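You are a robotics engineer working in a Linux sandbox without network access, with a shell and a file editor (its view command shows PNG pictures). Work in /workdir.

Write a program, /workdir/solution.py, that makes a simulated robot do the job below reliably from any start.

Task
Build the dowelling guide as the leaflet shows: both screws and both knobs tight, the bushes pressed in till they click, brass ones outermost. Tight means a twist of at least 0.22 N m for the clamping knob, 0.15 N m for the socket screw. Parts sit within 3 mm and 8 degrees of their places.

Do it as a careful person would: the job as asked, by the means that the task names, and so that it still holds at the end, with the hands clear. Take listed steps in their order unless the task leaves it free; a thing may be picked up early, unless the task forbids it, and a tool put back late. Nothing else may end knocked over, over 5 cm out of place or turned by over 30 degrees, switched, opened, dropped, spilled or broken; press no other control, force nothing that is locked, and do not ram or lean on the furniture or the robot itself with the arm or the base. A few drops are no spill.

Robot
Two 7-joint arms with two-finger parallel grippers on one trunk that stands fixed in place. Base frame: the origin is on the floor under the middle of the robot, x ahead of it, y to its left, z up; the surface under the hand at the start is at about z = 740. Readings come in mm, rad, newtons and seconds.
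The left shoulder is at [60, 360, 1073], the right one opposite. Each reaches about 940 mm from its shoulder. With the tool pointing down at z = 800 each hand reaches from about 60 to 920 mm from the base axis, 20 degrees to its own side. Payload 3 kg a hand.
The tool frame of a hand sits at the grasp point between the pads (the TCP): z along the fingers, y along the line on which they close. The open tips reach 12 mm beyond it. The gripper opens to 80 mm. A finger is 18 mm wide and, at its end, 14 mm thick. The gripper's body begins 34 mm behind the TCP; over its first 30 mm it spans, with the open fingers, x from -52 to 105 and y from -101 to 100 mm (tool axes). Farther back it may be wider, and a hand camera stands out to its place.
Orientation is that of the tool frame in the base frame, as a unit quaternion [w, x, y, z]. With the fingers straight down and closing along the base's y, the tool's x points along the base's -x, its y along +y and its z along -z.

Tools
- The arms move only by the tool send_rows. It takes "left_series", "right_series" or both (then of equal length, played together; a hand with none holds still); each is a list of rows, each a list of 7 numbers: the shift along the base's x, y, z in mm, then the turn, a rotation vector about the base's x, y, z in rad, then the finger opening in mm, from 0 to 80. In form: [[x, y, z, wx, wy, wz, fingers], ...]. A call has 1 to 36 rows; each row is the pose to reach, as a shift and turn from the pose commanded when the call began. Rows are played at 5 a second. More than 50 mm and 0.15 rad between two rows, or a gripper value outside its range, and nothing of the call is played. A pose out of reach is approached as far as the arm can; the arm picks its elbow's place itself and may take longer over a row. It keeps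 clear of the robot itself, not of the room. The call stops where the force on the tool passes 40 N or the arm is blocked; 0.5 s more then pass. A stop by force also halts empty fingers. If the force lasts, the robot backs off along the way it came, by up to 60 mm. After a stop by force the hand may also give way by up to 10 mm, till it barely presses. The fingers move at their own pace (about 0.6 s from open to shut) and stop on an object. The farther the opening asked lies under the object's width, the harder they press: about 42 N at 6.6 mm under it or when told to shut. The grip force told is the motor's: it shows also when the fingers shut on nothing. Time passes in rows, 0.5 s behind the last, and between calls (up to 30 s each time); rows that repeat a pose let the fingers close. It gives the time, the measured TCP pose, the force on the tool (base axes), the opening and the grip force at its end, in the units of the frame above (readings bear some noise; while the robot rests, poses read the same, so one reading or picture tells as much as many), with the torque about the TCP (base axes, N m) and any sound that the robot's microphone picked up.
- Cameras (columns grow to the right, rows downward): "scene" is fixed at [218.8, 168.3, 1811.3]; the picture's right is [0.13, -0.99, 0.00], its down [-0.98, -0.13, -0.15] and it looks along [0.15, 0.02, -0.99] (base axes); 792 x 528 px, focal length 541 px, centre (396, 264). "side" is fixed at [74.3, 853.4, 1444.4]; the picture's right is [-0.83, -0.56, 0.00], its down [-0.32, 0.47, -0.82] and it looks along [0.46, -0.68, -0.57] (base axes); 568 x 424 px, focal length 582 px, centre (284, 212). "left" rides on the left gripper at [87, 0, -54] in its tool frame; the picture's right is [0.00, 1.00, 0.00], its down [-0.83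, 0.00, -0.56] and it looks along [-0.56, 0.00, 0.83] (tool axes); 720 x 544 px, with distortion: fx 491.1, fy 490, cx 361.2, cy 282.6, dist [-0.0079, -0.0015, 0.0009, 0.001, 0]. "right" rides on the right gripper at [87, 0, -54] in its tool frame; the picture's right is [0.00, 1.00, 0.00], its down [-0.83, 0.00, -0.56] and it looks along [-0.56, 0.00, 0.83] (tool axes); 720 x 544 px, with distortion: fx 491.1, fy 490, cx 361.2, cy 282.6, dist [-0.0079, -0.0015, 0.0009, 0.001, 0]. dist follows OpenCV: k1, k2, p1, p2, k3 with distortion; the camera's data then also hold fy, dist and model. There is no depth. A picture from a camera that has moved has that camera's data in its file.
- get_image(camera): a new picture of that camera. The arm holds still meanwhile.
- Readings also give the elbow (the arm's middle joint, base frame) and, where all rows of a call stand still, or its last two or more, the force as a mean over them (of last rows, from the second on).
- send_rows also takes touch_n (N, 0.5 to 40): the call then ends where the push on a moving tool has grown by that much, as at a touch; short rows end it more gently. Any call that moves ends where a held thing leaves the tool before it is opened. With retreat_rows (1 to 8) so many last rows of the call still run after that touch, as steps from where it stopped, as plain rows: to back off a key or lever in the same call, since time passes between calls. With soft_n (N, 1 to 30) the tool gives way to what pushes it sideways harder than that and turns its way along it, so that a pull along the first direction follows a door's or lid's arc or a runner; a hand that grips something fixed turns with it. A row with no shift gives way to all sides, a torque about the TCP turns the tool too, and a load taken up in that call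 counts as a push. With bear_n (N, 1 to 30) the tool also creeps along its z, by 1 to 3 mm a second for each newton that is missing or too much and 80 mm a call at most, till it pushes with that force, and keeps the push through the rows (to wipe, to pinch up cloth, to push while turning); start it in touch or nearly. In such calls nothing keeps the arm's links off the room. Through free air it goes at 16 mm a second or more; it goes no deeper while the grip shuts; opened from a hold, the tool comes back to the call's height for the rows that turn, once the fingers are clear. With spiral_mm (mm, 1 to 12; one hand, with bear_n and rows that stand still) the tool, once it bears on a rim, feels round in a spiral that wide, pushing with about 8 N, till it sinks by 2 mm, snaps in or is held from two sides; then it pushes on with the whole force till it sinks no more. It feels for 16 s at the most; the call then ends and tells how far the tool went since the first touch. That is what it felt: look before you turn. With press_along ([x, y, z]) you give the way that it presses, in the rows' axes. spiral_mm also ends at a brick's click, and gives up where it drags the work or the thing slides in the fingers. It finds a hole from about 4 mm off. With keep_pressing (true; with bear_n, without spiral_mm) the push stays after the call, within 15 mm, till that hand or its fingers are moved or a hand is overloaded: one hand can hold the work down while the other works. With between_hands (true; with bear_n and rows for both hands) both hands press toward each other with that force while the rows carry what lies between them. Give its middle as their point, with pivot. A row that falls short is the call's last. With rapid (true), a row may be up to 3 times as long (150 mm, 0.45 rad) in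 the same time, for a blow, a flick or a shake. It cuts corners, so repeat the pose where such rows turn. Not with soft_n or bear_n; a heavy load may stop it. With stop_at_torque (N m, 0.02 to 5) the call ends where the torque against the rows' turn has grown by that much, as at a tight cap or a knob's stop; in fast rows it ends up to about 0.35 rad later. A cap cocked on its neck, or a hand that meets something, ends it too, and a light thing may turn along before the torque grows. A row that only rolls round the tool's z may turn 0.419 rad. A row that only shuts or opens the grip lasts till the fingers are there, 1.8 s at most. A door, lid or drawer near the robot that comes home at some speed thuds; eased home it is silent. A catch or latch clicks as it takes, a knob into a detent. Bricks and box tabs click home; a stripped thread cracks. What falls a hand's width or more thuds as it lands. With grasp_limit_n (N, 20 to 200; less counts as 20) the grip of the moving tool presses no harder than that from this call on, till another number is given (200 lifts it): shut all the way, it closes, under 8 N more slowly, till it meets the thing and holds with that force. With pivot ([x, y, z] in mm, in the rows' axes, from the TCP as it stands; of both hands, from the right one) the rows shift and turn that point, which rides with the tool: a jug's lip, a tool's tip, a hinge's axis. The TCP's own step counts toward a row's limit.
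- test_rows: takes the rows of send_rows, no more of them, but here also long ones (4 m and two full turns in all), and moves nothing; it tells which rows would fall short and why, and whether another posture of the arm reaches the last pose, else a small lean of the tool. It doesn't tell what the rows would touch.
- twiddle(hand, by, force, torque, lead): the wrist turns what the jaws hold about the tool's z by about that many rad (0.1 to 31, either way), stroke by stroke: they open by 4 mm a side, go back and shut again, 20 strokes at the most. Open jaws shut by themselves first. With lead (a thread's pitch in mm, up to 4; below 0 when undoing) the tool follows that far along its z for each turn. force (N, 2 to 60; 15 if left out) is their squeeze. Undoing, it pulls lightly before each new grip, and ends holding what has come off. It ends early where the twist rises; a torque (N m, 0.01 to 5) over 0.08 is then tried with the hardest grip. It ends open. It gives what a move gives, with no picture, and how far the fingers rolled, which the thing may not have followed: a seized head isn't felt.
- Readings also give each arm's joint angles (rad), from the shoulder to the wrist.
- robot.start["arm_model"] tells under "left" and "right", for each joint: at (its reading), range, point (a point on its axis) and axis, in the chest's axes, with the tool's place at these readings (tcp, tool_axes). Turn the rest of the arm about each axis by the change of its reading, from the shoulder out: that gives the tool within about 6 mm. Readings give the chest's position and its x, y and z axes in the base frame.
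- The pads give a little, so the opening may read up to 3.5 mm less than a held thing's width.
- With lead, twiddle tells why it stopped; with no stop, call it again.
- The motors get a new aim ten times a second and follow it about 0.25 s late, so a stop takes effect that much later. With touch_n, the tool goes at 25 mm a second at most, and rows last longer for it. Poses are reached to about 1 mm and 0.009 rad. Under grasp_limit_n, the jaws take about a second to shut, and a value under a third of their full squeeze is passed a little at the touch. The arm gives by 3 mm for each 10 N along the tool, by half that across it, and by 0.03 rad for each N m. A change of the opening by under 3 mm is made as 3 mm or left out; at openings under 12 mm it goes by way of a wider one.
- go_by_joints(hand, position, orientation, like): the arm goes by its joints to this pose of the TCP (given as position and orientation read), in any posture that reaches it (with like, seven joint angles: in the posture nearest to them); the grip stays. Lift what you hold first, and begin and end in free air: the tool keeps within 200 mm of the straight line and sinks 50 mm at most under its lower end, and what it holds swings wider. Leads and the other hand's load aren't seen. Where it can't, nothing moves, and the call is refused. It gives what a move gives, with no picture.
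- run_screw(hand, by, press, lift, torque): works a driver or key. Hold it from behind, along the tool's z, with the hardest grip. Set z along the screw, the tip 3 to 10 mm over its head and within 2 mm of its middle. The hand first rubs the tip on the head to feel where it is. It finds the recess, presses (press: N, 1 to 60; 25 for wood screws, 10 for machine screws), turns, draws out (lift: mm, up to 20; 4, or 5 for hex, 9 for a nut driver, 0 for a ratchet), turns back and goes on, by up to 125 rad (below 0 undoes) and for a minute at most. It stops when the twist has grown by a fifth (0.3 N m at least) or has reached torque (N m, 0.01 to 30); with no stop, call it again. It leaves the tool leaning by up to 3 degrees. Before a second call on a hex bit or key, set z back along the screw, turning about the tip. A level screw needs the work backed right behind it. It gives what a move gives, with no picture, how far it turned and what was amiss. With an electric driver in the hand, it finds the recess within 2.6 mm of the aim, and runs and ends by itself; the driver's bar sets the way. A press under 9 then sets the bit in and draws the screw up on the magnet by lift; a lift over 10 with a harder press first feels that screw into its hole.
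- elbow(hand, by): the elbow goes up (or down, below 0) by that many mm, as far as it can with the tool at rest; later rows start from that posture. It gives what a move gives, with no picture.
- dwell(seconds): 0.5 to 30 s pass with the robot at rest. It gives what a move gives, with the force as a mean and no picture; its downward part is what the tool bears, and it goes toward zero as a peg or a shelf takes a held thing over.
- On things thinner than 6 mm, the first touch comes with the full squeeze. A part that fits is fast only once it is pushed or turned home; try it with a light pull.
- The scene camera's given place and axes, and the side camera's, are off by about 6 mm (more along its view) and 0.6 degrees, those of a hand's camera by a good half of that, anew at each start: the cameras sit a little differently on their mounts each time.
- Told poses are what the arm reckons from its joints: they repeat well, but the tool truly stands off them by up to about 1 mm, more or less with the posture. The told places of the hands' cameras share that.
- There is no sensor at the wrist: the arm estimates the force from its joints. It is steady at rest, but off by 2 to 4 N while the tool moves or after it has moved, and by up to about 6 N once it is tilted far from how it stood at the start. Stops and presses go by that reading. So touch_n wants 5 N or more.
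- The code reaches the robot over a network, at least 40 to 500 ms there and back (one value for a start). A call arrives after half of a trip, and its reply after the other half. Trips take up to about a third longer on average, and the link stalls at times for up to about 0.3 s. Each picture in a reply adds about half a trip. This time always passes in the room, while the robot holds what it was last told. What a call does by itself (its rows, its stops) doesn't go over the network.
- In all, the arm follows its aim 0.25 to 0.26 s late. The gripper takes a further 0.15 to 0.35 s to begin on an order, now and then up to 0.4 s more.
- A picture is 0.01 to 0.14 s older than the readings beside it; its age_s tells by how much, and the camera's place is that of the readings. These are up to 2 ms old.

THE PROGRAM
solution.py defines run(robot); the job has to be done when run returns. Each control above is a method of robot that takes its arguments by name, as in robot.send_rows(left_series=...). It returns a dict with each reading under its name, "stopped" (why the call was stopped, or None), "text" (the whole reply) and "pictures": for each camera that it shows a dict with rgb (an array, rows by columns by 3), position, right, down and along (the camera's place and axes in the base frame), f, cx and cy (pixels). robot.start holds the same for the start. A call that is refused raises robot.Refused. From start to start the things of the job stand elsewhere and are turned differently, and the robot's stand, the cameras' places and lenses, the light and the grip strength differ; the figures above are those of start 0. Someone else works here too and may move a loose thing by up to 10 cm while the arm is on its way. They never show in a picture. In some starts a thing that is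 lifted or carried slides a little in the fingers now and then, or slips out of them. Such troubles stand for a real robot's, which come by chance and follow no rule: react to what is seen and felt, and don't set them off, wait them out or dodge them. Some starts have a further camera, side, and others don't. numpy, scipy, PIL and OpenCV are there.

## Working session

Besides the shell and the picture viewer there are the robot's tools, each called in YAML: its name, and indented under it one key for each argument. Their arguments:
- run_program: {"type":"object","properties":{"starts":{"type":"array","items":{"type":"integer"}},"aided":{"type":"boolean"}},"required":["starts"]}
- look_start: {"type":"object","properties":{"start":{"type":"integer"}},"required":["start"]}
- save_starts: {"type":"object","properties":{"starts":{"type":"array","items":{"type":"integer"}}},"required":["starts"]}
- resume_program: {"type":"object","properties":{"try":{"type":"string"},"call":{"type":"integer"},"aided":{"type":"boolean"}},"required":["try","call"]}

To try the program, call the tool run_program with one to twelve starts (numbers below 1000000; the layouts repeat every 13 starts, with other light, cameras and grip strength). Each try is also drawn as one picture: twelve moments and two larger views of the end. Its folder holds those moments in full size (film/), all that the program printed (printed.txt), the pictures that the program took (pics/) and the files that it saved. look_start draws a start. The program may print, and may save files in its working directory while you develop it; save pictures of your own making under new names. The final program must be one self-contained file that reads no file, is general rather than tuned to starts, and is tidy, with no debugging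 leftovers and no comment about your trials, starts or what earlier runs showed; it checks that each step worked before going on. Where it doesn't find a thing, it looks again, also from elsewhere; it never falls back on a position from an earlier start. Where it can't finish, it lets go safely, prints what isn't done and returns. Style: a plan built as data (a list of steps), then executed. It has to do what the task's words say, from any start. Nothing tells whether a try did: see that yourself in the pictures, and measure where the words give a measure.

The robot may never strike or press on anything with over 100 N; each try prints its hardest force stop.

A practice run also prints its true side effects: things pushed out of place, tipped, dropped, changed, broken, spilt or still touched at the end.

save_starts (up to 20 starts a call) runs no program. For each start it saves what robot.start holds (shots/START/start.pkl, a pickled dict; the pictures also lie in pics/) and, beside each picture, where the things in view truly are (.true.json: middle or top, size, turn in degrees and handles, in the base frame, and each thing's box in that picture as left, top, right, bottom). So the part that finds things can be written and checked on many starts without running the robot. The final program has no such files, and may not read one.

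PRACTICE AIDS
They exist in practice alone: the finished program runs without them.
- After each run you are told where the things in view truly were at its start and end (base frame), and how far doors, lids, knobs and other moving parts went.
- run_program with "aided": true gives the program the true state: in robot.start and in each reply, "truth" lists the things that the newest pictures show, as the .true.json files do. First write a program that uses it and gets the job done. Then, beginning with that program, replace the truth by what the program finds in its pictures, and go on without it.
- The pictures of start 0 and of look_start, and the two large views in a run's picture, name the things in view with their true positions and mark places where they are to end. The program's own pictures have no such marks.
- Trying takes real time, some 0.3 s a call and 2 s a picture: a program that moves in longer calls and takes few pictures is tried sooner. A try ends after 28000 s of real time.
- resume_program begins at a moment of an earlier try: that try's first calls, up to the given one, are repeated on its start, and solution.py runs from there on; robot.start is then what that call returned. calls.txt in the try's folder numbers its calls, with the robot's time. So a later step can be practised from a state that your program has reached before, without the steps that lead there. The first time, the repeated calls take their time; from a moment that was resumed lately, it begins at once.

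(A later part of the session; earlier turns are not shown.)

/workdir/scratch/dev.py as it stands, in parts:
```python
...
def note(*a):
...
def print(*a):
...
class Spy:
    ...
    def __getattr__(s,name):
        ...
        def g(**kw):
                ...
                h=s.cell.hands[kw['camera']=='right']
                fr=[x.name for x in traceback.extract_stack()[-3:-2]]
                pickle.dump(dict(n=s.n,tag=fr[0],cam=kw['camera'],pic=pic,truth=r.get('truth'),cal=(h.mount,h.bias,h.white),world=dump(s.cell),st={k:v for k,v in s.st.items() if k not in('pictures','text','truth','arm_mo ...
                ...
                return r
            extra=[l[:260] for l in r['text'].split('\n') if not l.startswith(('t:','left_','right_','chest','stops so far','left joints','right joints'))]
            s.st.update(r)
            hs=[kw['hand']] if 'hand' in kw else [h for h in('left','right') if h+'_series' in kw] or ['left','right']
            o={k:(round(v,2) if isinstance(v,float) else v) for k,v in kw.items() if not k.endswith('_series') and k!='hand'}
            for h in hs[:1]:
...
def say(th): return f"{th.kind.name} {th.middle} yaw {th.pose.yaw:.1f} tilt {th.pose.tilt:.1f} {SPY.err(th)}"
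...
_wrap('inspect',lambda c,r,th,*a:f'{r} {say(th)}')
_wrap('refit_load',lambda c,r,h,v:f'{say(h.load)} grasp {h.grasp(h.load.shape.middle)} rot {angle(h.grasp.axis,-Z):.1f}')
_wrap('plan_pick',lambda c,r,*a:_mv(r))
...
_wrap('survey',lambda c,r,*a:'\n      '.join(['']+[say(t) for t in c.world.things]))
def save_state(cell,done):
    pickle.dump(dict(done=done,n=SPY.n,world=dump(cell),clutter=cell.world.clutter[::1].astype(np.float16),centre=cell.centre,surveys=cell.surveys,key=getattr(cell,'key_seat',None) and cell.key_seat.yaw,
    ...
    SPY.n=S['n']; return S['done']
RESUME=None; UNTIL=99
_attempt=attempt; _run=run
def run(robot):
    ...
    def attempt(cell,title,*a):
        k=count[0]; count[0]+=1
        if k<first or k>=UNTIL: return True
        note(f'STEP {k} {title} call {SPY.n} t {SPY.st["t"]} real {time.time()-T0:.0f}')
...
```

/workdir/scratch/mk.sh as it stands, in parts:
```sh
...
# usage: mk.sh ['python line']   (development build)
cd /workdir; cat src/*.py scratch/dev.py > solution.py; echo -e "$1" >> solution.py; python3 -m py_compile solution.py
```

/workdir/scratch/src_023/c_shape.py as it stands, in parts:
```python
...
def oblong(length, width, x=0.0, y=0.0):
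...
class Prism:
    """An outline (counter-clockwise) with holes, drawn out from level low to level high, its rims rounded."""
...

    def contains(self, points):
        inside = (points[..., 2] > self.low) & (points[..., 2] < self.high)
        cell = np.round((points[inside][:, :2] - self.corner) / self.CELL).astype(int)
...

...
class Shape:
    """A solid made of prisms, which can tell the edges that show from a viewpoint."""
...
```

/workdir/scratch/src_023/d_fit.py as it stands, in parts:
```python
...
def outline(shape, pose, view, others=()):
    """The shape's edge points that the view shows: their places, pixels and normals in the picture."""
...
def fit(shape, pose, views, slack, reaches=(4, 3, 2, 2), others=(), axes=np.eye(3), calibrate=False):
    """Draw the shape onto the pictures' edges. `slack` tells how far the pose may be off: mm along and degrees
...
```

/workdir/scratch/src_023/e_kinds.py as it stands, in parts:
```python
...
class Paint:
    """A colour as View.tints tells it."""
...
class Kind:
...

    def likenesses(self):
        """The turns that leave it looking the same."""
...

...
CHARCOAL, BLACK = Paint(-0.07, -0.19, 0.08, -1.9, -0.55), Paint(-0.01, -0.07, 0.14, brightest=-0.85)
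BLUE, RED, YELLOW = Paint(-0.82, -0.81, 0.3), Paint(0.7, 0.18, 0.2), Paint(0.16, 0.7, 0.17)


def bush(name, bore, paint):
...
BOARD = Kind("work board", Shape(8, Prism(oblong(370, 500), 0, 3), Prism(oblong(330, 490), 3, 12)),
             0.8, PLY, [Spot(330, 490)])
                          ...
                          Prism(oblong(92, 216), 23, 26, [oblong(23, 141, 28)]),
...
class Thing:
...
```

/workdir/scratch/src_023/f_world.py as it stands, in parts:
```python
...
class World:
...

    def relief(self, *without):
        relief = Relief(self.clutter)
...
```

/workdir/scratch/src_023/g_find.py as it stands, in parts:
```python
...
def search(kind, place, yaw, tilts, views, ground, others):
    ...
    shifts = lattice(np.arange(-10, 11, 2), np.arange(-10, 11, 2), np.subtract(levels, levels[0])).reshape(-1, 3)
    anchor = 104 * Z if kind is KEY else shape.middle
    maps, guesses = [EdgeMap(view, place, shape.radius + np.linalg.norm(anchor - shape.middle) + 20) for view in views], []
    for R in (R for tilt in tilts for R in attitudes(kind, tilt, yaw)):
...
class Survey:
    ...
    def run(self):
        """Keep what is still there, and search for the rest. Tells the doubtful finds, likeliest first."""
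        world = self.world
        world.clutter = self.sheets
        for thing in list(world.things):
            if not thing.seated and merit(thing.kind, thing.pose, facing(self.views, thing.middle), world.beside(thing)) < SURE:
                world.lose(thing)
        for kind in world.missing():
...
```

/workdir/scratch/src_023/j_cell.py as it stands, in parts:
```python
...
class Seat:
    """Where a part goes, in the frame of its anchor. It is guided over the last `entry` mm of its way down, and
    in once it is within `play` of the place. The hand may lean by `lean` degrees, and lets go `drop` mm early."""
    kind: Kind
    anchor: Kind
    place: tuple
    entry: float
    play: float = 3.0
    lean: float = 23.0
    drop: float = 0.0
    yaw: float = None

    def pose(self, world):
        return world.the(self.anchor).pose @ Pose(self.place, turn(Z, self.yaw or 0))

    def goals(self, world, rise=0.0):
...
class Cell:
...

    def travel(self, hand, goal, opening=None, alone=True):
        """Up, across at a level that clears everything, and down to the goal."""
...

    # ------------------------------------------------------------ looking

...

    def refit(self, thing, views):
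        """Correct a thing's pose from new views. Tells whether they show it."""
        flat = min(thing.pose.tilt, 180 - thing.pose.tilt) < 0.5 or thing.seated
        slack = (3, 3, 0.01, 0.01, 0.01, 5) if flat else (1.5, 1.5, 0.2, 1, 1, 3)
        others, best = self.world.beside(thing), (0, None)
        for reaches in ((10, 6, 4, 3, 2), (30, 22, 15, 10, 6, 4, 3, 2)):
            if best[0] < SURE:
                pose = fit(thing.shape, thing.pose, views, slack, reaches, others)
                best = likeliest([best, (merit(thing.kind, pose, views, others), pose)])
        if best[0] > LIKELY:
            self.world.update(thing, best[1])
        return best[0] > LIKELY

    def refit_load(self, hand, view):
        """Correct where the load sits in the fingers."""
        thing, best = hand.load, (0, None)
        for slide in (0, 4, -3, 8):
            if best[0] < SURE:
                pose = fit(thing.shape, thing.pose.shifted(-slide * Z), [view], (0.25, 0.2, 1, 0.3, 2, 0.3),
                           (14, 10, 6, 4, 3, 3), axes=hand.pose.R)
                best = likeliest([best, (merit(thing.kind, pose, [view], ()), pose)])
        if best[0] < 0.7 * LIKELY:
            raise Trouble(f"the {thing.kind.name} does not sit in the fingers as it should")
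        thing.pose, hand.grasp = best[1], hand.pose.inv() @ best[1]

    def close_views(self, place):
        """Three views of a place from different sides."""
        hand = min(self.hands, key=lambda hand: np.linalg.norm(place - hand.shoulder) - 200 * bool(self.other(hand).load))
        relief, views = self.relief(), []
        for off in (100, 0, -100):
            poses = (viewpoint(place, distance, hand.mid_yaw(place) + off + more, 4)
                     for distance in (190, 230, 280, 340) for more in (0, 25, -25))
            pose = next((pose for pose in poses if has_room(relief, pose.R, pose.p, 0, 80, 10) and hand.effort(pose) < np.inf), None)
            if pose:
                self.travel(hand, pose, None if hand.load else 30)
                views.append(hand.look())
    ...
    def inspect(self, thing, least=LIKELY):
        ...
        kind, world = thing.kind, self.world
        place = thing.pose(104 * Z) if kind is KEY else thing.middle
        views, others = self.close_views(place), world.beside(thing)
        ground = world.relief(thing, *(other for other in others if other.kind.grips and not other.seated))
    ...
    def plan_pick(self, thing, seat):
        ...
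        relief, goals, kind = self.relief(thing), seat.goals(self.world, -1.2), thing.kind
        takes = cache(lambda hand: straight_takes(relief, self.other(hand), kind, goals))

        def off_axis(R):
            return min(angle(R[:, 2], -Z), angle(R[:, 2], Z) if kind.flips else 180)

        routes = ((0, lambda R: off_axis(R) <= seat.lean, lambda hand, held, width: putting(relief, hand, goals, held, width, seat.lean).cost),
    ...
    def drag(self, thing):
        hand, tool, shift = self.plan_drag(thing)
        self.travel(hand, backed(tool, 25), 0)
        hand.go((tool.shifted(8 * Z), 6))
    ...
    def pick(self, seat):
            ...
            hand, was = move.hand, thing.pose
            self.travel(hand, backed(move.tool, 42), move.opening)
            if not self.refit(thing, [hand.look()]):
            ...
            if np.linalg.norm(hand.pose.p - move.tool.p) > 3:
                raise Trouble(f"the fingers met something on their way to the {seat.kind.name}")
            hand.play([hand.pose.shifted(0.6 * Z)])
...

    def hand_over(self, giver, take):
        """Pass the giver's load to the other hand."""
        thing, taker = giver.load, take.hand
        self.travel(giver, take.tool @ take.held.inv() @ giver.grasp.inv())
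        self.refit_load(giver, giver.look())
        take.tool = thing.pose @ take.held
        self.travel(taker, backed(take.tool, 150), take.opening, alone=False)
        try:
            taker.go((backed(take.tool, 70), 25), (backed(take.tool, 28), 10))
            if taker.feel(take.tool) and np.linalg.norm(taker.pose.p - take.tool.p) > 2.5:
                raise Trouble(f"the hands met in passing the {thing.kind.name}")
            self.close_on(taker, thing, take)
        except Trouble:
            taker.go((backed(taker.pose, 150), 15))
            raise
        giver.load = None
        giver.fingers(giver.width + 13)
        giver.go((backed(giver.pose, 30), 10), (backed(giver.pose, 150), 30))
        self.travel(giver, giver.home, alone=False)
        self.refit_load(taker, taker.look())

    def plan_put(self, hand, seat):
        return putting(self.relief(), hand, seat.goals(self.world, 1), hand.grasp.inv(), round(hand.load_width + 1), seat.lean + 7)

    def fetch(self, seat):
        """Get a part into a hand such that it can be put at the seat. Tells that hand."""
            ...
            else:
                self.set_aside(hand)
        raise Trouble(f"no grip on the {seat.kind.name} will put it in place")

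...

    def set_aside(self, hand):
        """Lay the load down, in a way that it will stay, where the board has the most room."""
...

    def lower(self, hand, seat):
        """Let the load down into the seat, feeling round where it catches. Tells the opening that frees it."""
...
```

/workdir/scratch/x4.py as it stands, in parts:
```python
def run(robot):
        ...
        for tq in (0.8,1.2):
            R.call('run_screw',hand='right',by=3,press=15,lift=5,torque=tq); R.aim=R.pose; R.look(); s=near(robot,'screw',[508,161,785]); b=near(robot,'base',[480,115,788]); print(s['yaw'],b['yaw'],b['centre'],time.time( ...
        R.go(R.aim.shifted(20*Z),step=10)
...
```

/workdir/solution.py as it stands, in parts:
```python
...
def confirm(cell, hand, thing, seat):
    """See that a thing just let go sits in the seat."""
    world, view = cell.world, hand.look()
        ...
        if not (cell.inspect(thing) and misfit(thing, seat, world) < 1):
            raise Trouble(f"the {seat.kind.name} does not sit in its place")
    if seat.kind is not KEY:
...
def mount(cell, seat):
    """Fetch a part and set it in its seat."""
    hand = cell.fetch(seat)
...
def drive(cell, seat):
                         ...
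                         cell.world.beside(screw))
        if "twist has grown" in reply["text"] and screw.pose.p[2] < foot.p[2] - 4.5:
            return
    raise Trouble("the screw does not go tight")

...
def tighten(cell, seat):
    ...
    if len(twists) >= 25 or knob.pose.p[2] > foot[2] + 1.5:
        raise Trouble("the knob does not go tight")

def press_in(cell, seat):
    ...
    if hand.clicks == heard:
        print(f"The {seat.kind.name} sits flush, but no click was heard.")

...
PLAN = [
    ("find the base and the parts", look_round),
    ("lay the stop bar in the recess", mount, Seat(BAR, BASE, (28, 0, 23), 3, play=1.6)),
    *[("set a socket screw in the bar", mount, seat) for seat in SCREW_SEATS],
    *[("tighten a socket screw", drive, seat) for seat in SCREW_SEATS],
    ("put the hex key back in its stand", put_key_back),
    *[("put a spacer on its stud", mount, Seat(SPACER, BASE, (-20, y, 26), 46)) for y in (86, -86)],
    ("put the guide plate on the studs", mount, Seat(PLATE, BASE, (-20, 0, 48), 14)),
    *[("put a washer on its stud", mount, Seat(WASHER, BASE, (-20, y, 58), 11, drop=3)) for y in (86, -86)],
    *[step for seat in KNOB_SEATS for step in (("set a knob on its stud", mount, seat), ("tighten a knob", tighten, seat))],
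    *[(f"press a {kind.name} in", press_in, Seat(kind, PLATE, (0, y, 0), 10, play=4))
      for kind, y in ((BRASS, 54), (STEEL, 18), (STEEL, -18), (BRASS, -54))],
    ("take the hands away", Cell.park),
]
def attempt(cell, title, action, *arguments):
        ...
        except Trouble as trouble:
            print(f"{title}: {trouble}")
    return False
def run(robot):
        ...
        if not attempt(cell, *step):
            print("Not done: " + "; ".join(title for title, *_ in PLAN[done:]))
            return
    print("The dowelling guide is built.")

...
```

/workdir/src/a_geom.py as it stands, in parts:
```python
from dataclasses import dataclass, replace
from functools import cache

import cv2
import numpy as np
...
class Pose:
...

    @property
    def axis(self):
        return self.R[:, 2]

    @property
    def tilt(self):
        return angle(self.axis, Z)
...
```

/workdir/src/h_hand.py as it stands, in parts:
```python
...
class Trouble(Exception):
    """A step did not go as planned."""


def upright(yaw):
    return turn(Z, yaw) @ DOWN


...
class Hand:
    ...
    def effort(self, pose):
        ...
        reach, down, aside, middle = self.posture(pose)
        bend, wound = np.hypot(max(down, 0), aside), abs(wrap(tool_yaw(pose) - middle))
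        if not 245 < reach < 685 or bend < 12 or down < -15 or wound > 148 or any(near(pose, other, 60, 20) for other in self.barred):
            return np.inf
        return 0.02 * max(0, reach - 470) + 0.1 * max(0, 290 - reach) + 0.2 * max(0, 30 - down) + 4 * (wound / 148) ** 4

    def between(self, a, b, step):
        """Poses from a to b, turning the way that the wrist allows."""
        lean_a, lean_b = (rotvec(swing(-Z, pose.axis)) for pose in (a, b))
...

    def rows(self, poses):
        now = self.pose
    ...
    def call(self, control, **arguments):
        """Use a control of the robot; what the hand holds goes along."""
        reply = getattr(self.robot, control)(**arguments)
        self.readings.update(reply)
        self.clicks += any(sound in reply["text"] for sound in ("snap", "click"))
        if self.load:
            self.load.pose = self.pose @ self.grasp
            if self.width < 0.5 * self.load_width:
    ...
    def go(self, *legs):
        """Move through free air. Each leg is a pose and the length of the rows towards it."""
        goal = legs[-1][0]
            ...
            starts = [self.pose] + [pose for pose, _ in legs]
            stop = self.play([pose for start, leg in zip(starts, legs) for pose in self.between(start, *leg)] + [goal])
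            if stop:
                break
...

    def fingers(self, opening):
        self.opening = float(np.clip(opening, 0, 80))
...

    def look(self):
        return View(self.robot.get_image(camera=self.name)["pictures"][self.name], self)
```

```bash
cd /workdir; python3 - <<'EOF'
def sub(p,*pairs):
    s=open(p).read()
    for a,b in pairs:
        if isinstance(a,tuple):
            i=s.index(a[0]); j=s.index(a[1],i) if a[1] else len(s); s=s[:i]+b+s[j:]
        else:
            assert s.count(a)==1,(p,a,s.count(a)); s=s.replace(a,b)
    open(p,'w').write(s)
open('scratch/ed.py','w').write('''def sub(p,*pairs):
    p='/workdir/'+p; s=open(p).read()
    for a,b in pairs:
        if isinstance(a,tuple):
            i=s.index(a[0]); j=s.index(a[1],i) if a[1] else len(s); s=s[:i]+b+s[j:]
        else:
            assert s.count(a)==1,(p,a,s.count(a)); s=s.replace(a,b)
    open(p,'w').write(s)
''')
sub('src/h_hand.py',
('''    """A step did not go as planned."""
''','''    """A step did not go as planned."""


class OutOfReach(Trouble):
    """The arm cannot make a planned move. Nothing has been upset."""
'''),
(('        bend, wound = ','    def between'),'''        bend, wound = np.hypot(max(down, 0), aside), abs(wrap(tool_yaw(pose) - middle))
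        if not 235 < reach < 690 or down < -12 or wound > 148 or any(near(pose, other, 50, 15) for other in self.barred):
            return np.inf
        return (0.02 * max(0, reach - 470) + 0.1 * max(0, 290 - reach) + 0.15 * max(0, 30 - down) + 0.8 * max(0, 15 - bend)
                + 4 * (wound / 148) ** 4)

'''),
('''    def rows(self, poses):''','''    def path(self, legs):
        """Each leg is a pose and the length of the rows towards it."""
        starts = [self.pose] + [pose for pose, _ in legs]
        return [pose for start, leg in zip(starts, legs) for pose in self.between(start, *leg)]

    def reaches(self, legs):
        poses = self.path(legs)
        rows = self.rows(poses[::-1][::1 + len(poses) // 36][::-1])
        return "fall short" not in self.call("test_rows", **{self.name + "_series": rows})["text"]

    def rows(self, poses):'''),
('''        reply = getattr(self.robot, control)(**arguments)
''','''        try:
            reply = getattr(self.robot, control)(**arguments)
        except self.robot.Refused as refusal:
            raise Trouble(f"{control} was refused: {refusal}") from None
'''),
(('''        """Move through free air.''','''            if stop:'''),'''        """Move through free air."""
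        goal = legs[-1][0]
        for _ in range(2):
            stop = self.play(self.path(legs) + [goal])
'''),
(('    def fingers(self, opening):','    def look'),'''    def fingers(self, opening, squeeze=200):
        self.opening = float(np.clip(opening, 0, 80))
        self.play([self.pose], grasp_limit_n=squeeze)

    def unwind(self):
        """Go home by the joints, into a posture that leaves them all much room."""
        self.call("go_by_joints", hand=self.name, position=(self.home.p - self.bias).tolist(), orientation=[0, 0, 1, 0],
                  like=[0, -0.4, 0, 2.6, 0, 0.95, -0.3])

    def as_obstacle(self):
        fingers = (Prism(oblong(20, 18, 0, side * (self.width / 2 + 9)), PALM, TIP + 1) for side in (1, -1))
        return Thing(replace(BOARD, shape=Shape(8, *fingers)), self.pose)

'''),
('''    @property
    def twist(self):''','''    @property
    def wound_up(self):
        return np.abs(self.readings[self.name + "_joint angles"])[[0, 2, 4]].max() > 0.8

    @property
    def twist(self):'''),
('self.robot.get_image(camera=self.name)','self.call("get_image", camera=self.name)'))

sub('src/c_shape.py',
('''    def contains(self, points):
        inside = (points[..., 2]''','''    def placed(self, pose):
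        """The same prism at an upright pose."""
        outline, *holes = (ring @ pose.R[:2, :2].T + pose.p[:2] for ring in (self.outline, *self.holes))
        return Prism(outline, self.low + pose.p[2], self.high + pose.p[2], holes, self.rounding)

    def contains(self, points):
        inside = (points[..., 2]'''))

sub('src/f_world.py',
('''    def relief(self, *without):''','''    def assembly(self):
        """The base with all that is seated on it, as one kind of thing."""
        local = self.the(BASE).pose.inv()
        prisms = [prism.placed(local @ thing.pose) for thing in self.things if thing.seated for prism in thing.shape.prisms]
        return replace(BASE, shape=Shape(3, *BASE.shape.prisms, *prisms), paint=ANY_COLOUR) if prisms else BASE

    def relief(self, *without):'''))
sub('src/e_kinds.py',
('''BLUE, RED, YELLOW = Paint(-0.82, -0.81, 0.3), Paint(0.7, 0.18, 0.2), Paint(0.16, 0.7, 0.17)
''','''BLUE, RED, YELLOW = Paint(-0.82, -0.81, 0.3), Paint(0.7, 0.18, 0.2), Paint(0.16, 0.7, 0.17)
ANY_COLOUR = Paint(0, 0, 9)
'''),
('''    def likenesses(self):''','''    @property
    def landmark(self):
        """The point by which it is found."""
        return 101 * Z if self is KEY else self.shape.middle

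    def likenesses(self):'''))
sub('src/g_find.py',('    anchor = 104 * Z if kind is KEY else shape.middle\n','    anchor = kind.landmark\n'))

sub('src/j_cell.py',
(('    """Where a part goes','    def pose(self, world)'),'''    """Where a part goes, in the frame of its anchor. It is guided over the last `entry` mm of its way down, and
    in once it is within `play` of the place. The hand may lean by `lean` degrees, and lets go `drop` mm early.
    From the place it may be screwed down by `thread` mm."""
    kind: Kind
    anchor: Kind
    place: tuple
    entry: float
    play: float = 3.0
    lean: float = 23.0
    drop: float = 0.0
    thread: float = 0.0
    yaw: float = None

'''),
(('    def travel(self','    # ------------------------------------------------------------ looking'),'''    def route(self, hand, goal, opening=0):
        """Legs that lead up, across at a level that clears everything, and down to the goal."""
        relief, start = self.relief(), hand.pose
        points = np.vstack([BODY_SKIN, finger_skin(0, round(max(hand.width, opening)))[::3]])
        if hand.load:
            points = np.vstack([points, hand.grasp(hand.load.shape.sample)])
        for level in np.arange(CRUISE, CRUISE + 300, 8):
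            up, across = (Pose((*pose.p[:2], max(pose.p[2], level)), pose.R) for pose in (start, goal))
            swept = np.array([pose(points) for pose in [up] + hand.between(up, across, 20)])
            if swept[..., 2].min() >= CRUISE and relief.gap(swept, 12).min() > 10:
                return [(up, 25), (across, 42), (goal, 12)]
        raise Trouble(f"the {hand.name} hand has no free way")

    def rest(self, hand, afresh=False):
        """Send a hand home, and have its arm unwind there if need be."""
        if not near(hand.pose, hand.home, 30, 20):
            legs = self.route(hand, hand.home)
            hand.go(*legs[:3 if hand.reaches(legs) else 1])
        if afresh or hand.wound_up or not near(hand.pose, hand.home, 30, 20):
            hand.unwind()

    def park(self):
        for hand in sorted(self.hands, key=lambda hand: -hand.pose.p[2]):
            self.rest(hand)

    def travel(self, hand, goal, opening=None, then=(), alone=True):
        """Go to the goal, if the arm can get there and on through the poses `then`."""
        if alone:
            self.rest(self.other(hand))
        for afresh in (False, True):
            if afresh:
                self.rest(hand, afresh)
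            up, *legs = self.route(hand, goal, opening or 0)
            if hand.reaches([up, *legs, *((pose, 25) for pose in then)]):
                break
        else:
            hand.barred += [goal, *then]
            raise OutOfReach(f"the {hand.name} hand cannot get to its place")
        if opening is None:
            return hand.go(up, *legs)
        if up[0].p[2] > hand.pose.p[2] + 1:
            hand.go(up)
        hand.opening = opening
        hand.go(*legs)

'''),
('''        world = self.world
        for _ in range(3):
            survey''','''        world = self.world
        if self.centre is None:
            self.calibrate()
        for _ in range(3):
            survey'''),
(('    def refit(self, thing, views):','    def close_views'),'''    def refit(self, thing, views):
        """Correct a thing's pose from new views. Tells whether they show it."""
        kind, others = thing.kind, self.world.beside(thing)
        if kind is BASE:
            kind, others = self.world.assembly(), [other for other in others if not other.seated]
        flat = min(thing.pose.tilt, 180 - thing.pose.tilt) < 0.5 or thing.seated
        slack, best = (3, 3, 0.01, 0.01, 0.01, 5) if flat else (1.5, 1.5, 0.2, 1, 1, 3), (0, None)
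        for doubt, reaches in ((0, (10, 6, 4, 3, 2)), (0.12, (30, 22, 15, 10, 6, 4, 3, 2))):
            if best[0] < SURE:
                pose = fit(kind.shape, thing.pose, views, slack, reaches, others)
                best = likeliest([best, (merit(kind, pose, views, others) - doubt, pose)])
        if best[0] > LIKELY:
            self.world.update(thing, best[1])
        return best[0] > LIKELY

    def refit_seat(self, seat, view):
        """Correct the pose of what the seat is in. Tells whether the view shows it."""
        kinds = dict.fromkeys((STAND if seat.anchor is STAND else BASE, seat.anchor))
        return any([self.refit(self.world.the(kind), [view]) for kind in kinds])

    def refit_load(self, hand, *views):
        """Correct where the load sits in the fingers, if enough of it shows."""
        thing, others, best = hand.load, [hand.as_obstacle()] * (len(views) > 1), (0, None)
        if sum(len(outline(thing.shape, thing.pose, view, others)[0]) for view in views) < 24:
            return
        for slide in (0, 4, -3, 8):
            if best[0] < SURE:
                pose = fit(thing.shape, thing.pose.shifted(-slide * Z), views, (0.25, 0.2, 1, 0.3, 2, 0.3),
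                           (14, 10, 6, 4, 3, 3) if slide else (10, 6, 4, 3, 3), others, hand.pose.R)
                best = likeliest([best, (merit(thing.kind, pose, views, others) - 0.15 * bool(slide), pose)])
        if best[0] < 0.6 * LIKELY:
            raise Trouble(f"the {thing.kind.name} does not sit in the fingers as it should")
        thing.pose, hand.grasp = best[1], hand.pose.inv() @ best[1]

'''),
('''        place = thing.pose(104 * Z) if kind is KEY else thing.middle
''','''        place = thing.pose(kind.landmark)
'''),
('''        takes = cache(lambda hand: straight_takes(relief, self.other(hand), kind, goals))
''','''        takes = cache(lambda hand: straight_takes(relief, self.other(hand), kind, goals))
        if not kind.period and 1 < thing.pose.tilt < 179:
            across = unit(np.cross(Z, thing.pose.axis))
            thing.pose = Pose(thing.pose.p, np.column_stack([across, np.cross(thing.pose.axis, across), thing.pose.axis]))
'''),
('self.travel(hand, backed(tool, 25), 0)','self.travel(hand, backed(tool, 25), 0, [tool, tool.shifted(shift)])'),
('self.travel(hand, backed(move.tool, 42), move.opening)','self.travel(hand, backed(move.tool, 42), move.opening, [move.tool, move.tool.shifted(60 * Z)])'),
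(('    def hand_over(self','    def plan_put'),'''    def hand_over(self, giver, take):
        """Pass the giver's load to the other hand."""
        thing, taker = giver.load, take.hand
        given = take.tool @ take.held.inv() @ giver.grasp.inv()
        self.travel(giver, given, then=[backed(given, 150)])
        view = giver.look()
        self.travel(taker, backed(take.tool, 150), take.opening, [take.tool], alone=False)
        try:
            taker.go((backed(take.tool, 70), 25), (backed(take.tool, 50), 10))
            self.refit_load(giver, view, taker.look())
            take.tool = thing.pose @ take.held
            taker.go((backed(take.tool, 28), 8))
            if taker.feel(take.tool) and not near(taker.pose, take.tool, 2.5):
                raise Trouble(f"the hands met in passing the {thing.kind.name}")
            self.close_on(taker, thing, take)
        except Trouble:
            taker.go((backed(taker.pose, 150), 15))
            raise
        giver.load = None
        giver.fingers(giver.width + 13)
        giver.go((backed(giver.pose, 30), 10), (backed(giver.pose, 150), 30))
        self.rest(giver)
        self.refit_load(taker, taker.look())

'''),
('''                self.set_aside(hand)
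        raise''','''                self.set_aside(hand, seat)
        raise'''),
(('    def set_aside(self','    def lower(self'),'''    def lay_downs(self, hand):
        """Moves that lay the load down in a way that it will stay, first where the board has the most room."""
        kind, relief, board = hand.load.kind, self.relief(), self.world.the(BOARD).pose
        level = board.p[2] + 12
        room = cv2.distanceTransform((np.abs(relief.at(Relief.ground_plan()) - level) < 1).astype(np.uint8), cv2.DIST_L2, 3)
        places = board(lattice(np.arange(-140, 101, 20), np.arange(-210, 211, 20), [12]).reshape(-1, 3))
        places = sorted(places, key=lambda p: 0.03 * np.linalg.norm(p - hand.load.middle) - min(room[Relief.cells(p)], 55))
        straight = Pose(R=DOWN @ hand.grasp.R)
        tilt = next((tilt for tilt in kind.tilts + (180,) * kind.flips if abs(tilt - straight.tilt) < 48), straight.tilt)
        rest = swing(straight.axis, turn(Z, heading(straight.axis)) @ turn(Y, tilt) @ Z) @ straight.R
        for k, place in enumerate(places[:150]):
            poses = [Pose(place - R @ kind.shape.middle, R) for R in (turn(Z, yaw) @ rest for yaw in range(k % 6 * 15, 360, 90))]
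            poses = [pose.shifted((level + 3 - pose(kind.shape.sample)[:, 2].min()) * Z) for pose in poses]
            poses = [pose for pose in poses if relief.gap(pose(kind.shape.sample), 10) > 2]
            if (move := putting(relief, hand, poses, hand.grasp.inv(), round(hand.load_width + 1), 48)).tool:
                yield move

    def set_aside(self, hand, seat=None):
        """Lay the load down, if possible where it can be taken again in a way that gets it to the seat."""
        moves = list(islice(self.lay_downs(hand), 12 if seat else 1))
        if not moves:
            raise Trouble(f"there is no room to lay the {hand.load.kind.name} down")
        laid = (Thing(hand.load.kind, move.tool.shifted(-3 * Z) @ hand.grasp) for move in moves)
        move = next((move for move, thing in zip(moves, laid) if seat and self.plan_pick(thing, seat).cost < 70), moves[0])
        self.travel(hand, move.tool.shifted(20 * Z), then=[move.tool])
        hand.feel(move.tool.shifted(-8 * Z))
        self.let_go(hand, move.opening)

    def aim_at(self, hand, seat, clearance):
        """Bring the load over the seat, by sight, to that height above its entry. Tells the move that seats it."""
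        world, move = self.world, self.plan_put(hand, seat)
        if not move.tool:
            raise Trouble(f"the {seat.kind.name} has shifted in the fingers")
        self.travel(hand, move.tool.shifted(max(CRUISE - seat.pose(world).p[2], seat.entry + 25) * Z), then=[move.tool])
        for look in range(4):
            view, before = hand.look(), move.tool
            self.refit_load(hand, view)
            if not self.refit_seat(seat, view) and look == 0:
                raise Trouble(f"the {seat.anchor.name} is no longer where it was")
            move.tool = nearest_turn(seat.goals(world), hand.load.pose) @ hand.grasp.inv()
            over = move.tool.shifted((seat.entry + clearance) * Z)
            hand.go(*[(Pose((*over.p[:2], hand.pose.p[2]), over.R), 10)] * (look == 0), (over, 10))
            if look and near(move.tool, before, 1.5):
                break
        return move

'''))
sub('src/a_geom.py',('from functools import cache\n','from functools import cache\nfrom itertools import islice\n'))
sub('src/h_hand.py',('''for start, leg in zip(starts, legs) for pose in self.between(start, *leg)]''','''for start, leg in zip(starts, legs) if not near(start, leg[0], 0.5, 0.3)
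                for pose in self.between(start, *leg)] + starts[-1:]'''),('self.play(self.path(legs) + [goal])','self.play(self.path(legs))'))
EOF
cat > src/k_steps.py <<'EOF'


# ---------------------------------------------------------------- the steps of the job

PITCH, STROKE = 1.25, 240               # mm a turn of the threads; degrees a stroke of the wrist
SCREW_TORQUE, KNOB_TORQUE = 0.45, 0.42  # N m, with a margin over the 0.15 and 0.22 asked


def misfit(thing, seat, world):
    """How far a thing is from sitting in the seat, as a share of what is allowed. The key has a loose fit."""
    goal = nearest_turn([pose.shifted(-seat.drop * Z) for pose in seat.goals(world)], thing.pose)
    off = thing.middle - goal(thing.shape.middle)
    turned = abs(wrap(thing.pose.yaw - goal.yaw)) if seat.kind in (BAR, PLATE, SPACER) else 0
    tipped = np.radians(angle(thing.pose.axis, goal.axis)) * thing.shape.radius
    return max(max(np.hypot(*off[:2]), tipped) / (10 if seat.kind is KEY else 1.8), abs(off[2]) / seat.play, turned / 5)


def occupant(cell, seat):
    """The thing that is nearest to the seat."""
    place = seat.pose(cell.world)(seat.kind.shape.middle)
    return min(cell.world.all(seat.kind), key=lambda thing: np.linalg.norm(thing.middle - place), default=None)


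def filled(cell, seat):
    thing = occupant(cell, seat)
    return thing is not None and misfit(thing, seat, cell.world) < 1


def confirm(cell, hand, thing, seat):
    """See that a thing just let go sits in the seat."""
    world, view = cell.world, hand.look()
    cell.refit_seat(seat, view)
    thing.pose = nearest_turn([pose.shifted(-seat.drop * Z) for pose in seat.goals(world)], thing.pose)
    if not (cell.refit(thing, [view]) and misfit(thing, seat, world) < 0.75):
        if not (cell.inspect(thing) and misfit(thing, seat, world) < 1):
            raise Trouble(f"the {seat.kind.name} does not sit in its place")


def count_as_seated(cell, seat):
    thing = occupant(cell, seat)
    if thing.pose.tilt > 90:
        thing.pose = thing.pose @ Pose(2 * thing.shape.middle, turn(Y, 180))
    thing.pose = Pose((*thing.middle[:2], seat.pose(cell.world).p[2]), turn(Z, thing.pose.yaw))
    thing.seated = True


def put(cell, seat):
    """Fetch a part and set it in its seat."""
    if not filled(cell, seat):
        hand = cell.fetch(seat)
        thing = hand.load
        cell.let_go(hand, cell.lower(hand, seat))
        confirm(cell, hand, thing, seat)


def mount(cell, seat):
    put(cell, seat)
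    count_as_seated(cell, seat)


def put_key_back(cell):
    put(cell, cell.key_seat)


def hand_for(cell, place):
    return min(cell.hands, key=lambda hand: hand.effort(Pose(place, upright(hand.mid_yaw(place)))))


def thread_left(cell, hand, seat):
    """See how far a screw or knob still has to go down its thread."""
    thing, view, finds = occupant(cell, seat), hand.look(), []
    if cell.refit_seat(seat, view):
        bottom, others = seat.pose(cell.world).p - seat.thread * Z, cell.world.beside(thing)
        for rise in np.linspace(0, seat.thread, 4):
            pose = fit(thing.shape, Pose(bottom + rise * Z, thing.pose.R), [view], (0.1, 0.1, 3, 0.01, 0.01, 10),
                       (8, 5, 3, 2), others)
            finds.append((merit(thing.kind, pose, [view], others), pose))
    worth, pose = likeliest(finds)
    if worth < 0.8 * LIKELY:
        raise Trouble(f"the {seat.kind.name} is not to be seen in its place")
    thing.pose = pose
    return pose.p[2] - bottom[2]


def roll(hand, place, start, end, sink=0.0, **options):
    """Roll the upright hand from one yaw to another. Tells why it ended early, if it did."""
    count = int(np.ceil(abs(end - start) / 22))
    shares = np.minimum(np.arange(1, count + 2) / count, 1)
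    return hand.play([Pose(place - sink * t * Z, upright(start + t * (end - start))) for t in shares], **options)


def grip_head(hand, width, squeeze=200):
    hand.fingers(0, squeeze)
    if abs(hand.width - width) > 4:
        hand.fingers(width + 12)
        raise Trouble("the fingers missed what they were to turn")


def spin_down(cell, seat, level, squeeze, overrun):
    """Spin a screw or knob down with the TCP that far above its foot, till it stops or has had `overrun` mm more
    thread than it needs. Tells the hand, which stays open round it."""
    thing, width = occupant(cell, seat), seat.kind.grips[0].width
    hand = hand_for(cell, thing.middle)
    first, start = hand.mid_yaw(thing.middle) + 118, thing.pose.p + level * Z
    cell.travel(hand, Pose(start + 40 * Z, upright(first)), width + 12,
                [Pose(start, upright(first - k * STROKE / 2)) for k in range(3)])
    left = thread_left(cell, hand, seat)
    first += wrap(thing.pose.yaw - first, seat.kind.period or 1)
    lowest = seat.pose(cell.world).p + (level - seat.thread) * Z
    hand.go((Pose(lowest + (left + 28) * Z, upright(first)), 8))
    if hand.feel(Pose(lowest + left * Z, upright(first))):
        raise Trouble(f"the fingers met something on their way to the {seat.kind.name}")
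    for _ in range(20):
        place, lead = lowest + max(left, 0) * Z, PITCH * STROKE / 360
        grip_head(hand, width, squeeze)
        stop = roll(hand, place, first, first - STROKE, np.clip(left, 0, lead), stop_at_torque=0.2)
        last = hand.yaw(hand.pose)
        left -= PITCH * (first - last) / 360
        thing.pose = Pose(lowest + (max(left, 0) - level) * Z, turn(Z, last))
        hand.fingers(width + 12)
        if left < -overrun or stop and left < 1:
            return hand
        first += wrap(last - first, seat.kind.period or 1)
        roll(hand, lowest + max(left, 0) * Z, last, first)
    raise Trouble(f"the {seat.kind.name} does not go down its thread")


def run_screw_in(cell, seat):
    """Run a screw in with a light grip, which slips once the head is down."""
    for _ in range(3):
        hand = spin_down(cell, seat, 37.5, 20, 0.3)
        cell.let_go(hand, hand.opening)
        if thread_left(cell, hand, seat) < 0.7:
            return
    raise Trouble("the screw does not go in")


def tighten_screw(cell, seat):
    """Turn a screw tight with the hex key."""
    socket = Seat(KEY, BAR, (*seat.place[:2], 32 - seat.thread), 0, lean=3)
    for _ in range(5):
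        hand = cell.fetch(socket)
        cell.aim_at(hand, socket, 6)
        reply = hand.call("run_screw", hand=hand.name, by=12, press=10, lift=5, torque=SCREW_TORQUE)
        hand.go((hand.pose.shifted(25 * Z), 6))
        if thread_left(cell, hand, seat) < 1.5 and "twist has grown" in reply["text"]:
            return
    raise Trouble("the screw does not go tight")


def tighten_knob(cell, seat):
    """Spin a knob down its stud, then turn it tight in small steps while pressing the base to the board."""
    hand, knob, twists = spin_down(cell, seat, 25.5, 200, 1.5), occupant(cell, seat), [0, 0]
    last = hand.yaw(hand.pose)
    if last < hand.mid_yaw(knob.middle) - 30:
        roll(hand, hand.pose.p, last, last + 120)
    grip_head(hand, KNOB.grips[0].width)
    hand.play([hand.pose.shifted(-3.5 * Z)] * 2)
    for _ in range(25):
        hand.play([hand.pose.turned(turn(Z, -4))] * 3)
        twists = [twists[1], hand.twist]
        if tight := min(twists) > KNOB_TORQUE - 0.08 and np.mean(twists) > KNOB_TORQUE:
            break
    knob.pose = Pose(knob.pose.p, turn(Z, hand.yaw(hand.pose)))
    hand.play([hand.pose.turned(turn(Z, 1)).shifted(3 * Z)] * 2)
    cell.let_go(hand, 50)
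    if thread_left(cell, hand, seat) > 1.5 or not tight:
        raise Trouble("the knob does not go tight")


def press_in(cell, seat):
    """Set a bush in its hole and press it home with the finger tips, ever harder till it clicks."""
    heard = sum(hand.clicks for hand in cell.hands)
    put(cell, seat)
    bush, top = occupant(cell, seat), seat.pose(cell.world)((0, 0, 20 + TIP))
    spots = [Pose(top, upright(yaw)) for yaw in range(0, 360, 15)]
    move = cheapest(putting(cell.relief(bush), hand, spots, Pose(), 0, 1) for hand in cell.hands)
    if not move.tool:
        raise Trouble(f"there is no room to press the {seat.kind.name} in")
    hand = move.hand
    cell.travel(hand, move.tool.shifted(12 * Z), 0, [move.tool])
    for step in (2, 4, 6):
        hand.feel(move.tool.shifted(-3 * Z))
        hand.play(hand.between(hand.pose, hand.pose.shifted(-24 * Z), step))
        hand.go((move.tool.shifted(8 * Z), 5))
        if clicked := sum(hand.clicks for hand in cell.hands) > heard:
            break
    cell.let_go(hand, 40)
    confirm(cell, hand, bush, replace(seat, play=1.2))
    count_as_seated(cell, seat)
    if not clicked:
        print(f"The {seat.kind.name} sits flush, but no click was heard.")


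def look_round(cell):
    """Find the things, and note how the key stands."""
    cell.survey(STAND, KEY)
    key = cell.world.the(STAND).pose.inv() @ cell.world.the(KEY).pose
    cell.key_seat = Seat(KEY, STAND, (0, 65 * np.sign(key.p[1]), 2), 20, lean=3, yaw=key.yaw)


def free_hands(cell):
    for hand in cell.hands:
        if hand.load and hand.load.kind is KEY:
            put_key_back(cell)
        elif hand.load:
            cell.set_aside(hand)


# ---------------------------------------------------------------- the plan

SCREW_SEATS = [Seat(SCREW, BAR, (0, y, 0), 18, thread=6) for y in (46, -46)]
KNOB_SEATS = [Seat(KNOB, BASE, (-20, y, 67.5), 4.5, play=2.5, thread=7.5) for y in (86, -86)]

PLAN = [
    ("find the base and the parts", look_round),
    ("lay the stop bar in the recess", mount, Seat(BAR, BASE, (28, 0, 23), 3, play=1.6)),
    *[step for seat in SCREW_SEATS
      for step in (("set a socket screw in the bar", mount, seat), ("run a socket screw in", run_screw_in, seat))],
    *[("tighten a socket screw", tighten_screw, seat) for seat in SCREW_SEATS],
    ("put the hex key back in its stand", put_key_back),
    *[("put a spacer on its stud", mount, Seat(SPACER, BASE, (-20, y, 26), 46)) for y in (86, -86)],
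    ("put the guide plate on the studs", mount, Seat(PLATE, BASE, (-20, 0, 48), 14)),
    *[("put a washer on its stud", mount, Seat(WASHER, BASE, (-20, y, 58), 11, drop=3)) for y in (86, -86)],
    *[step for seat in KNOB_SEATS
      for step in (("set a knob on its stud", mount, seat), ("tighten a knob", tighten_knob, seat))],
    *[(f"press a {kind.name} in", press_in, Seat(kind, PLATE, (0, y, 0), 10, play=4))
      for kind, y in ((BRASS, 54), (STEEL, 18), (STEEL, -18), (BRASS, -54))],
    ("take the hands away", Cell.park),
]


def attempt(cell, title, action, *arguments):
    """Carry out one step; after a trouble, with free hands and a fresh look again. Tells whether it is done."""
    cell.shunned, troubles, upset = [], 0, False
    for hand in cell.hands:
        hand.barred = []
    for _ in range(25):
        try:
            if upset:
                free_hands(cell)
                cell.survey()
                upset = False
            action(cell, *arguments)
            return True
        except OutOfReach:
            continue
        except Trouble as trouble:
            print(f"{title}: {trouble}")
            troubles, upset = troubles + 1, True
            if troubles == 6:
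                break
    return False


def run(robot):
    cell = Cell(robot)
    for done, step in enumerate(PLAN):
        if not attempt(cell, *step):
            attempt(cell, "put down what the hands hold", free_hands)
            attempt(cell, *PLAN[-1])
            print("Not done: " + "; ".join(title for title, *_ in PLAN[done:]))
            return
    print("The dowelling guide is built.")
EOF
python3 - <<'EOF'
exec(open('/workdir/scratch/ed.py').read())
sub('scratch/dev.py',
("""            extra=[l[:260]""","""            if name=='test_rows':
                if 'fall short' in r['text']: note(f"   #{s.n} test",r['text'][:200])
                return r
            extra=[l[:260]"""),
("traceback.extract_stack()[-3:-2]","traceback.extract_stack()[-4:-3]"),
("and k!='hand'}","and k not in('hand','position','orientation','like') and v!=200}"),
("lambda c,r,h,v:","lambda c,r,h,*v:"),
("def save_state","""_tl=thread_left
def thread_left(cell,hand,seat):
    n=len(MERITS)
    try: r=_tl(cell,hand,seat)
    except Trouble: note('thread_left RAISED',MERITS[n:][-6:]); raise
    note(f'thread_left {r:.2f}',say(occupant(cell,seat)),MERITS[n:][-4:]); return r
def save_state"""),
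("RESUME=None; UNTIL=99","RESUME=None; UNTIL=99; SKIP=()"),
("if k<first or k>=UNTIL:","if k<first or k>=UNTIL or k in SKIP:"))
EOF
scratch/mk.sh 'SKIP=range(2,9)'; grep -n "load" src/h_hand.py | head -20
```

```text
37:    """One arm with its gripper and camera. `load` is the thing that it holds, `grasp` its pose in the tool frame."""
45:        self.load, self.grasp, self.load_width = None, None, 0.0
132:        if self.load:
133:            self.load.pose = self.pose @ self.grasp
134:            if self.width < 0.5 * self.load_width:
135:                lost, self.load = self.load, None
```

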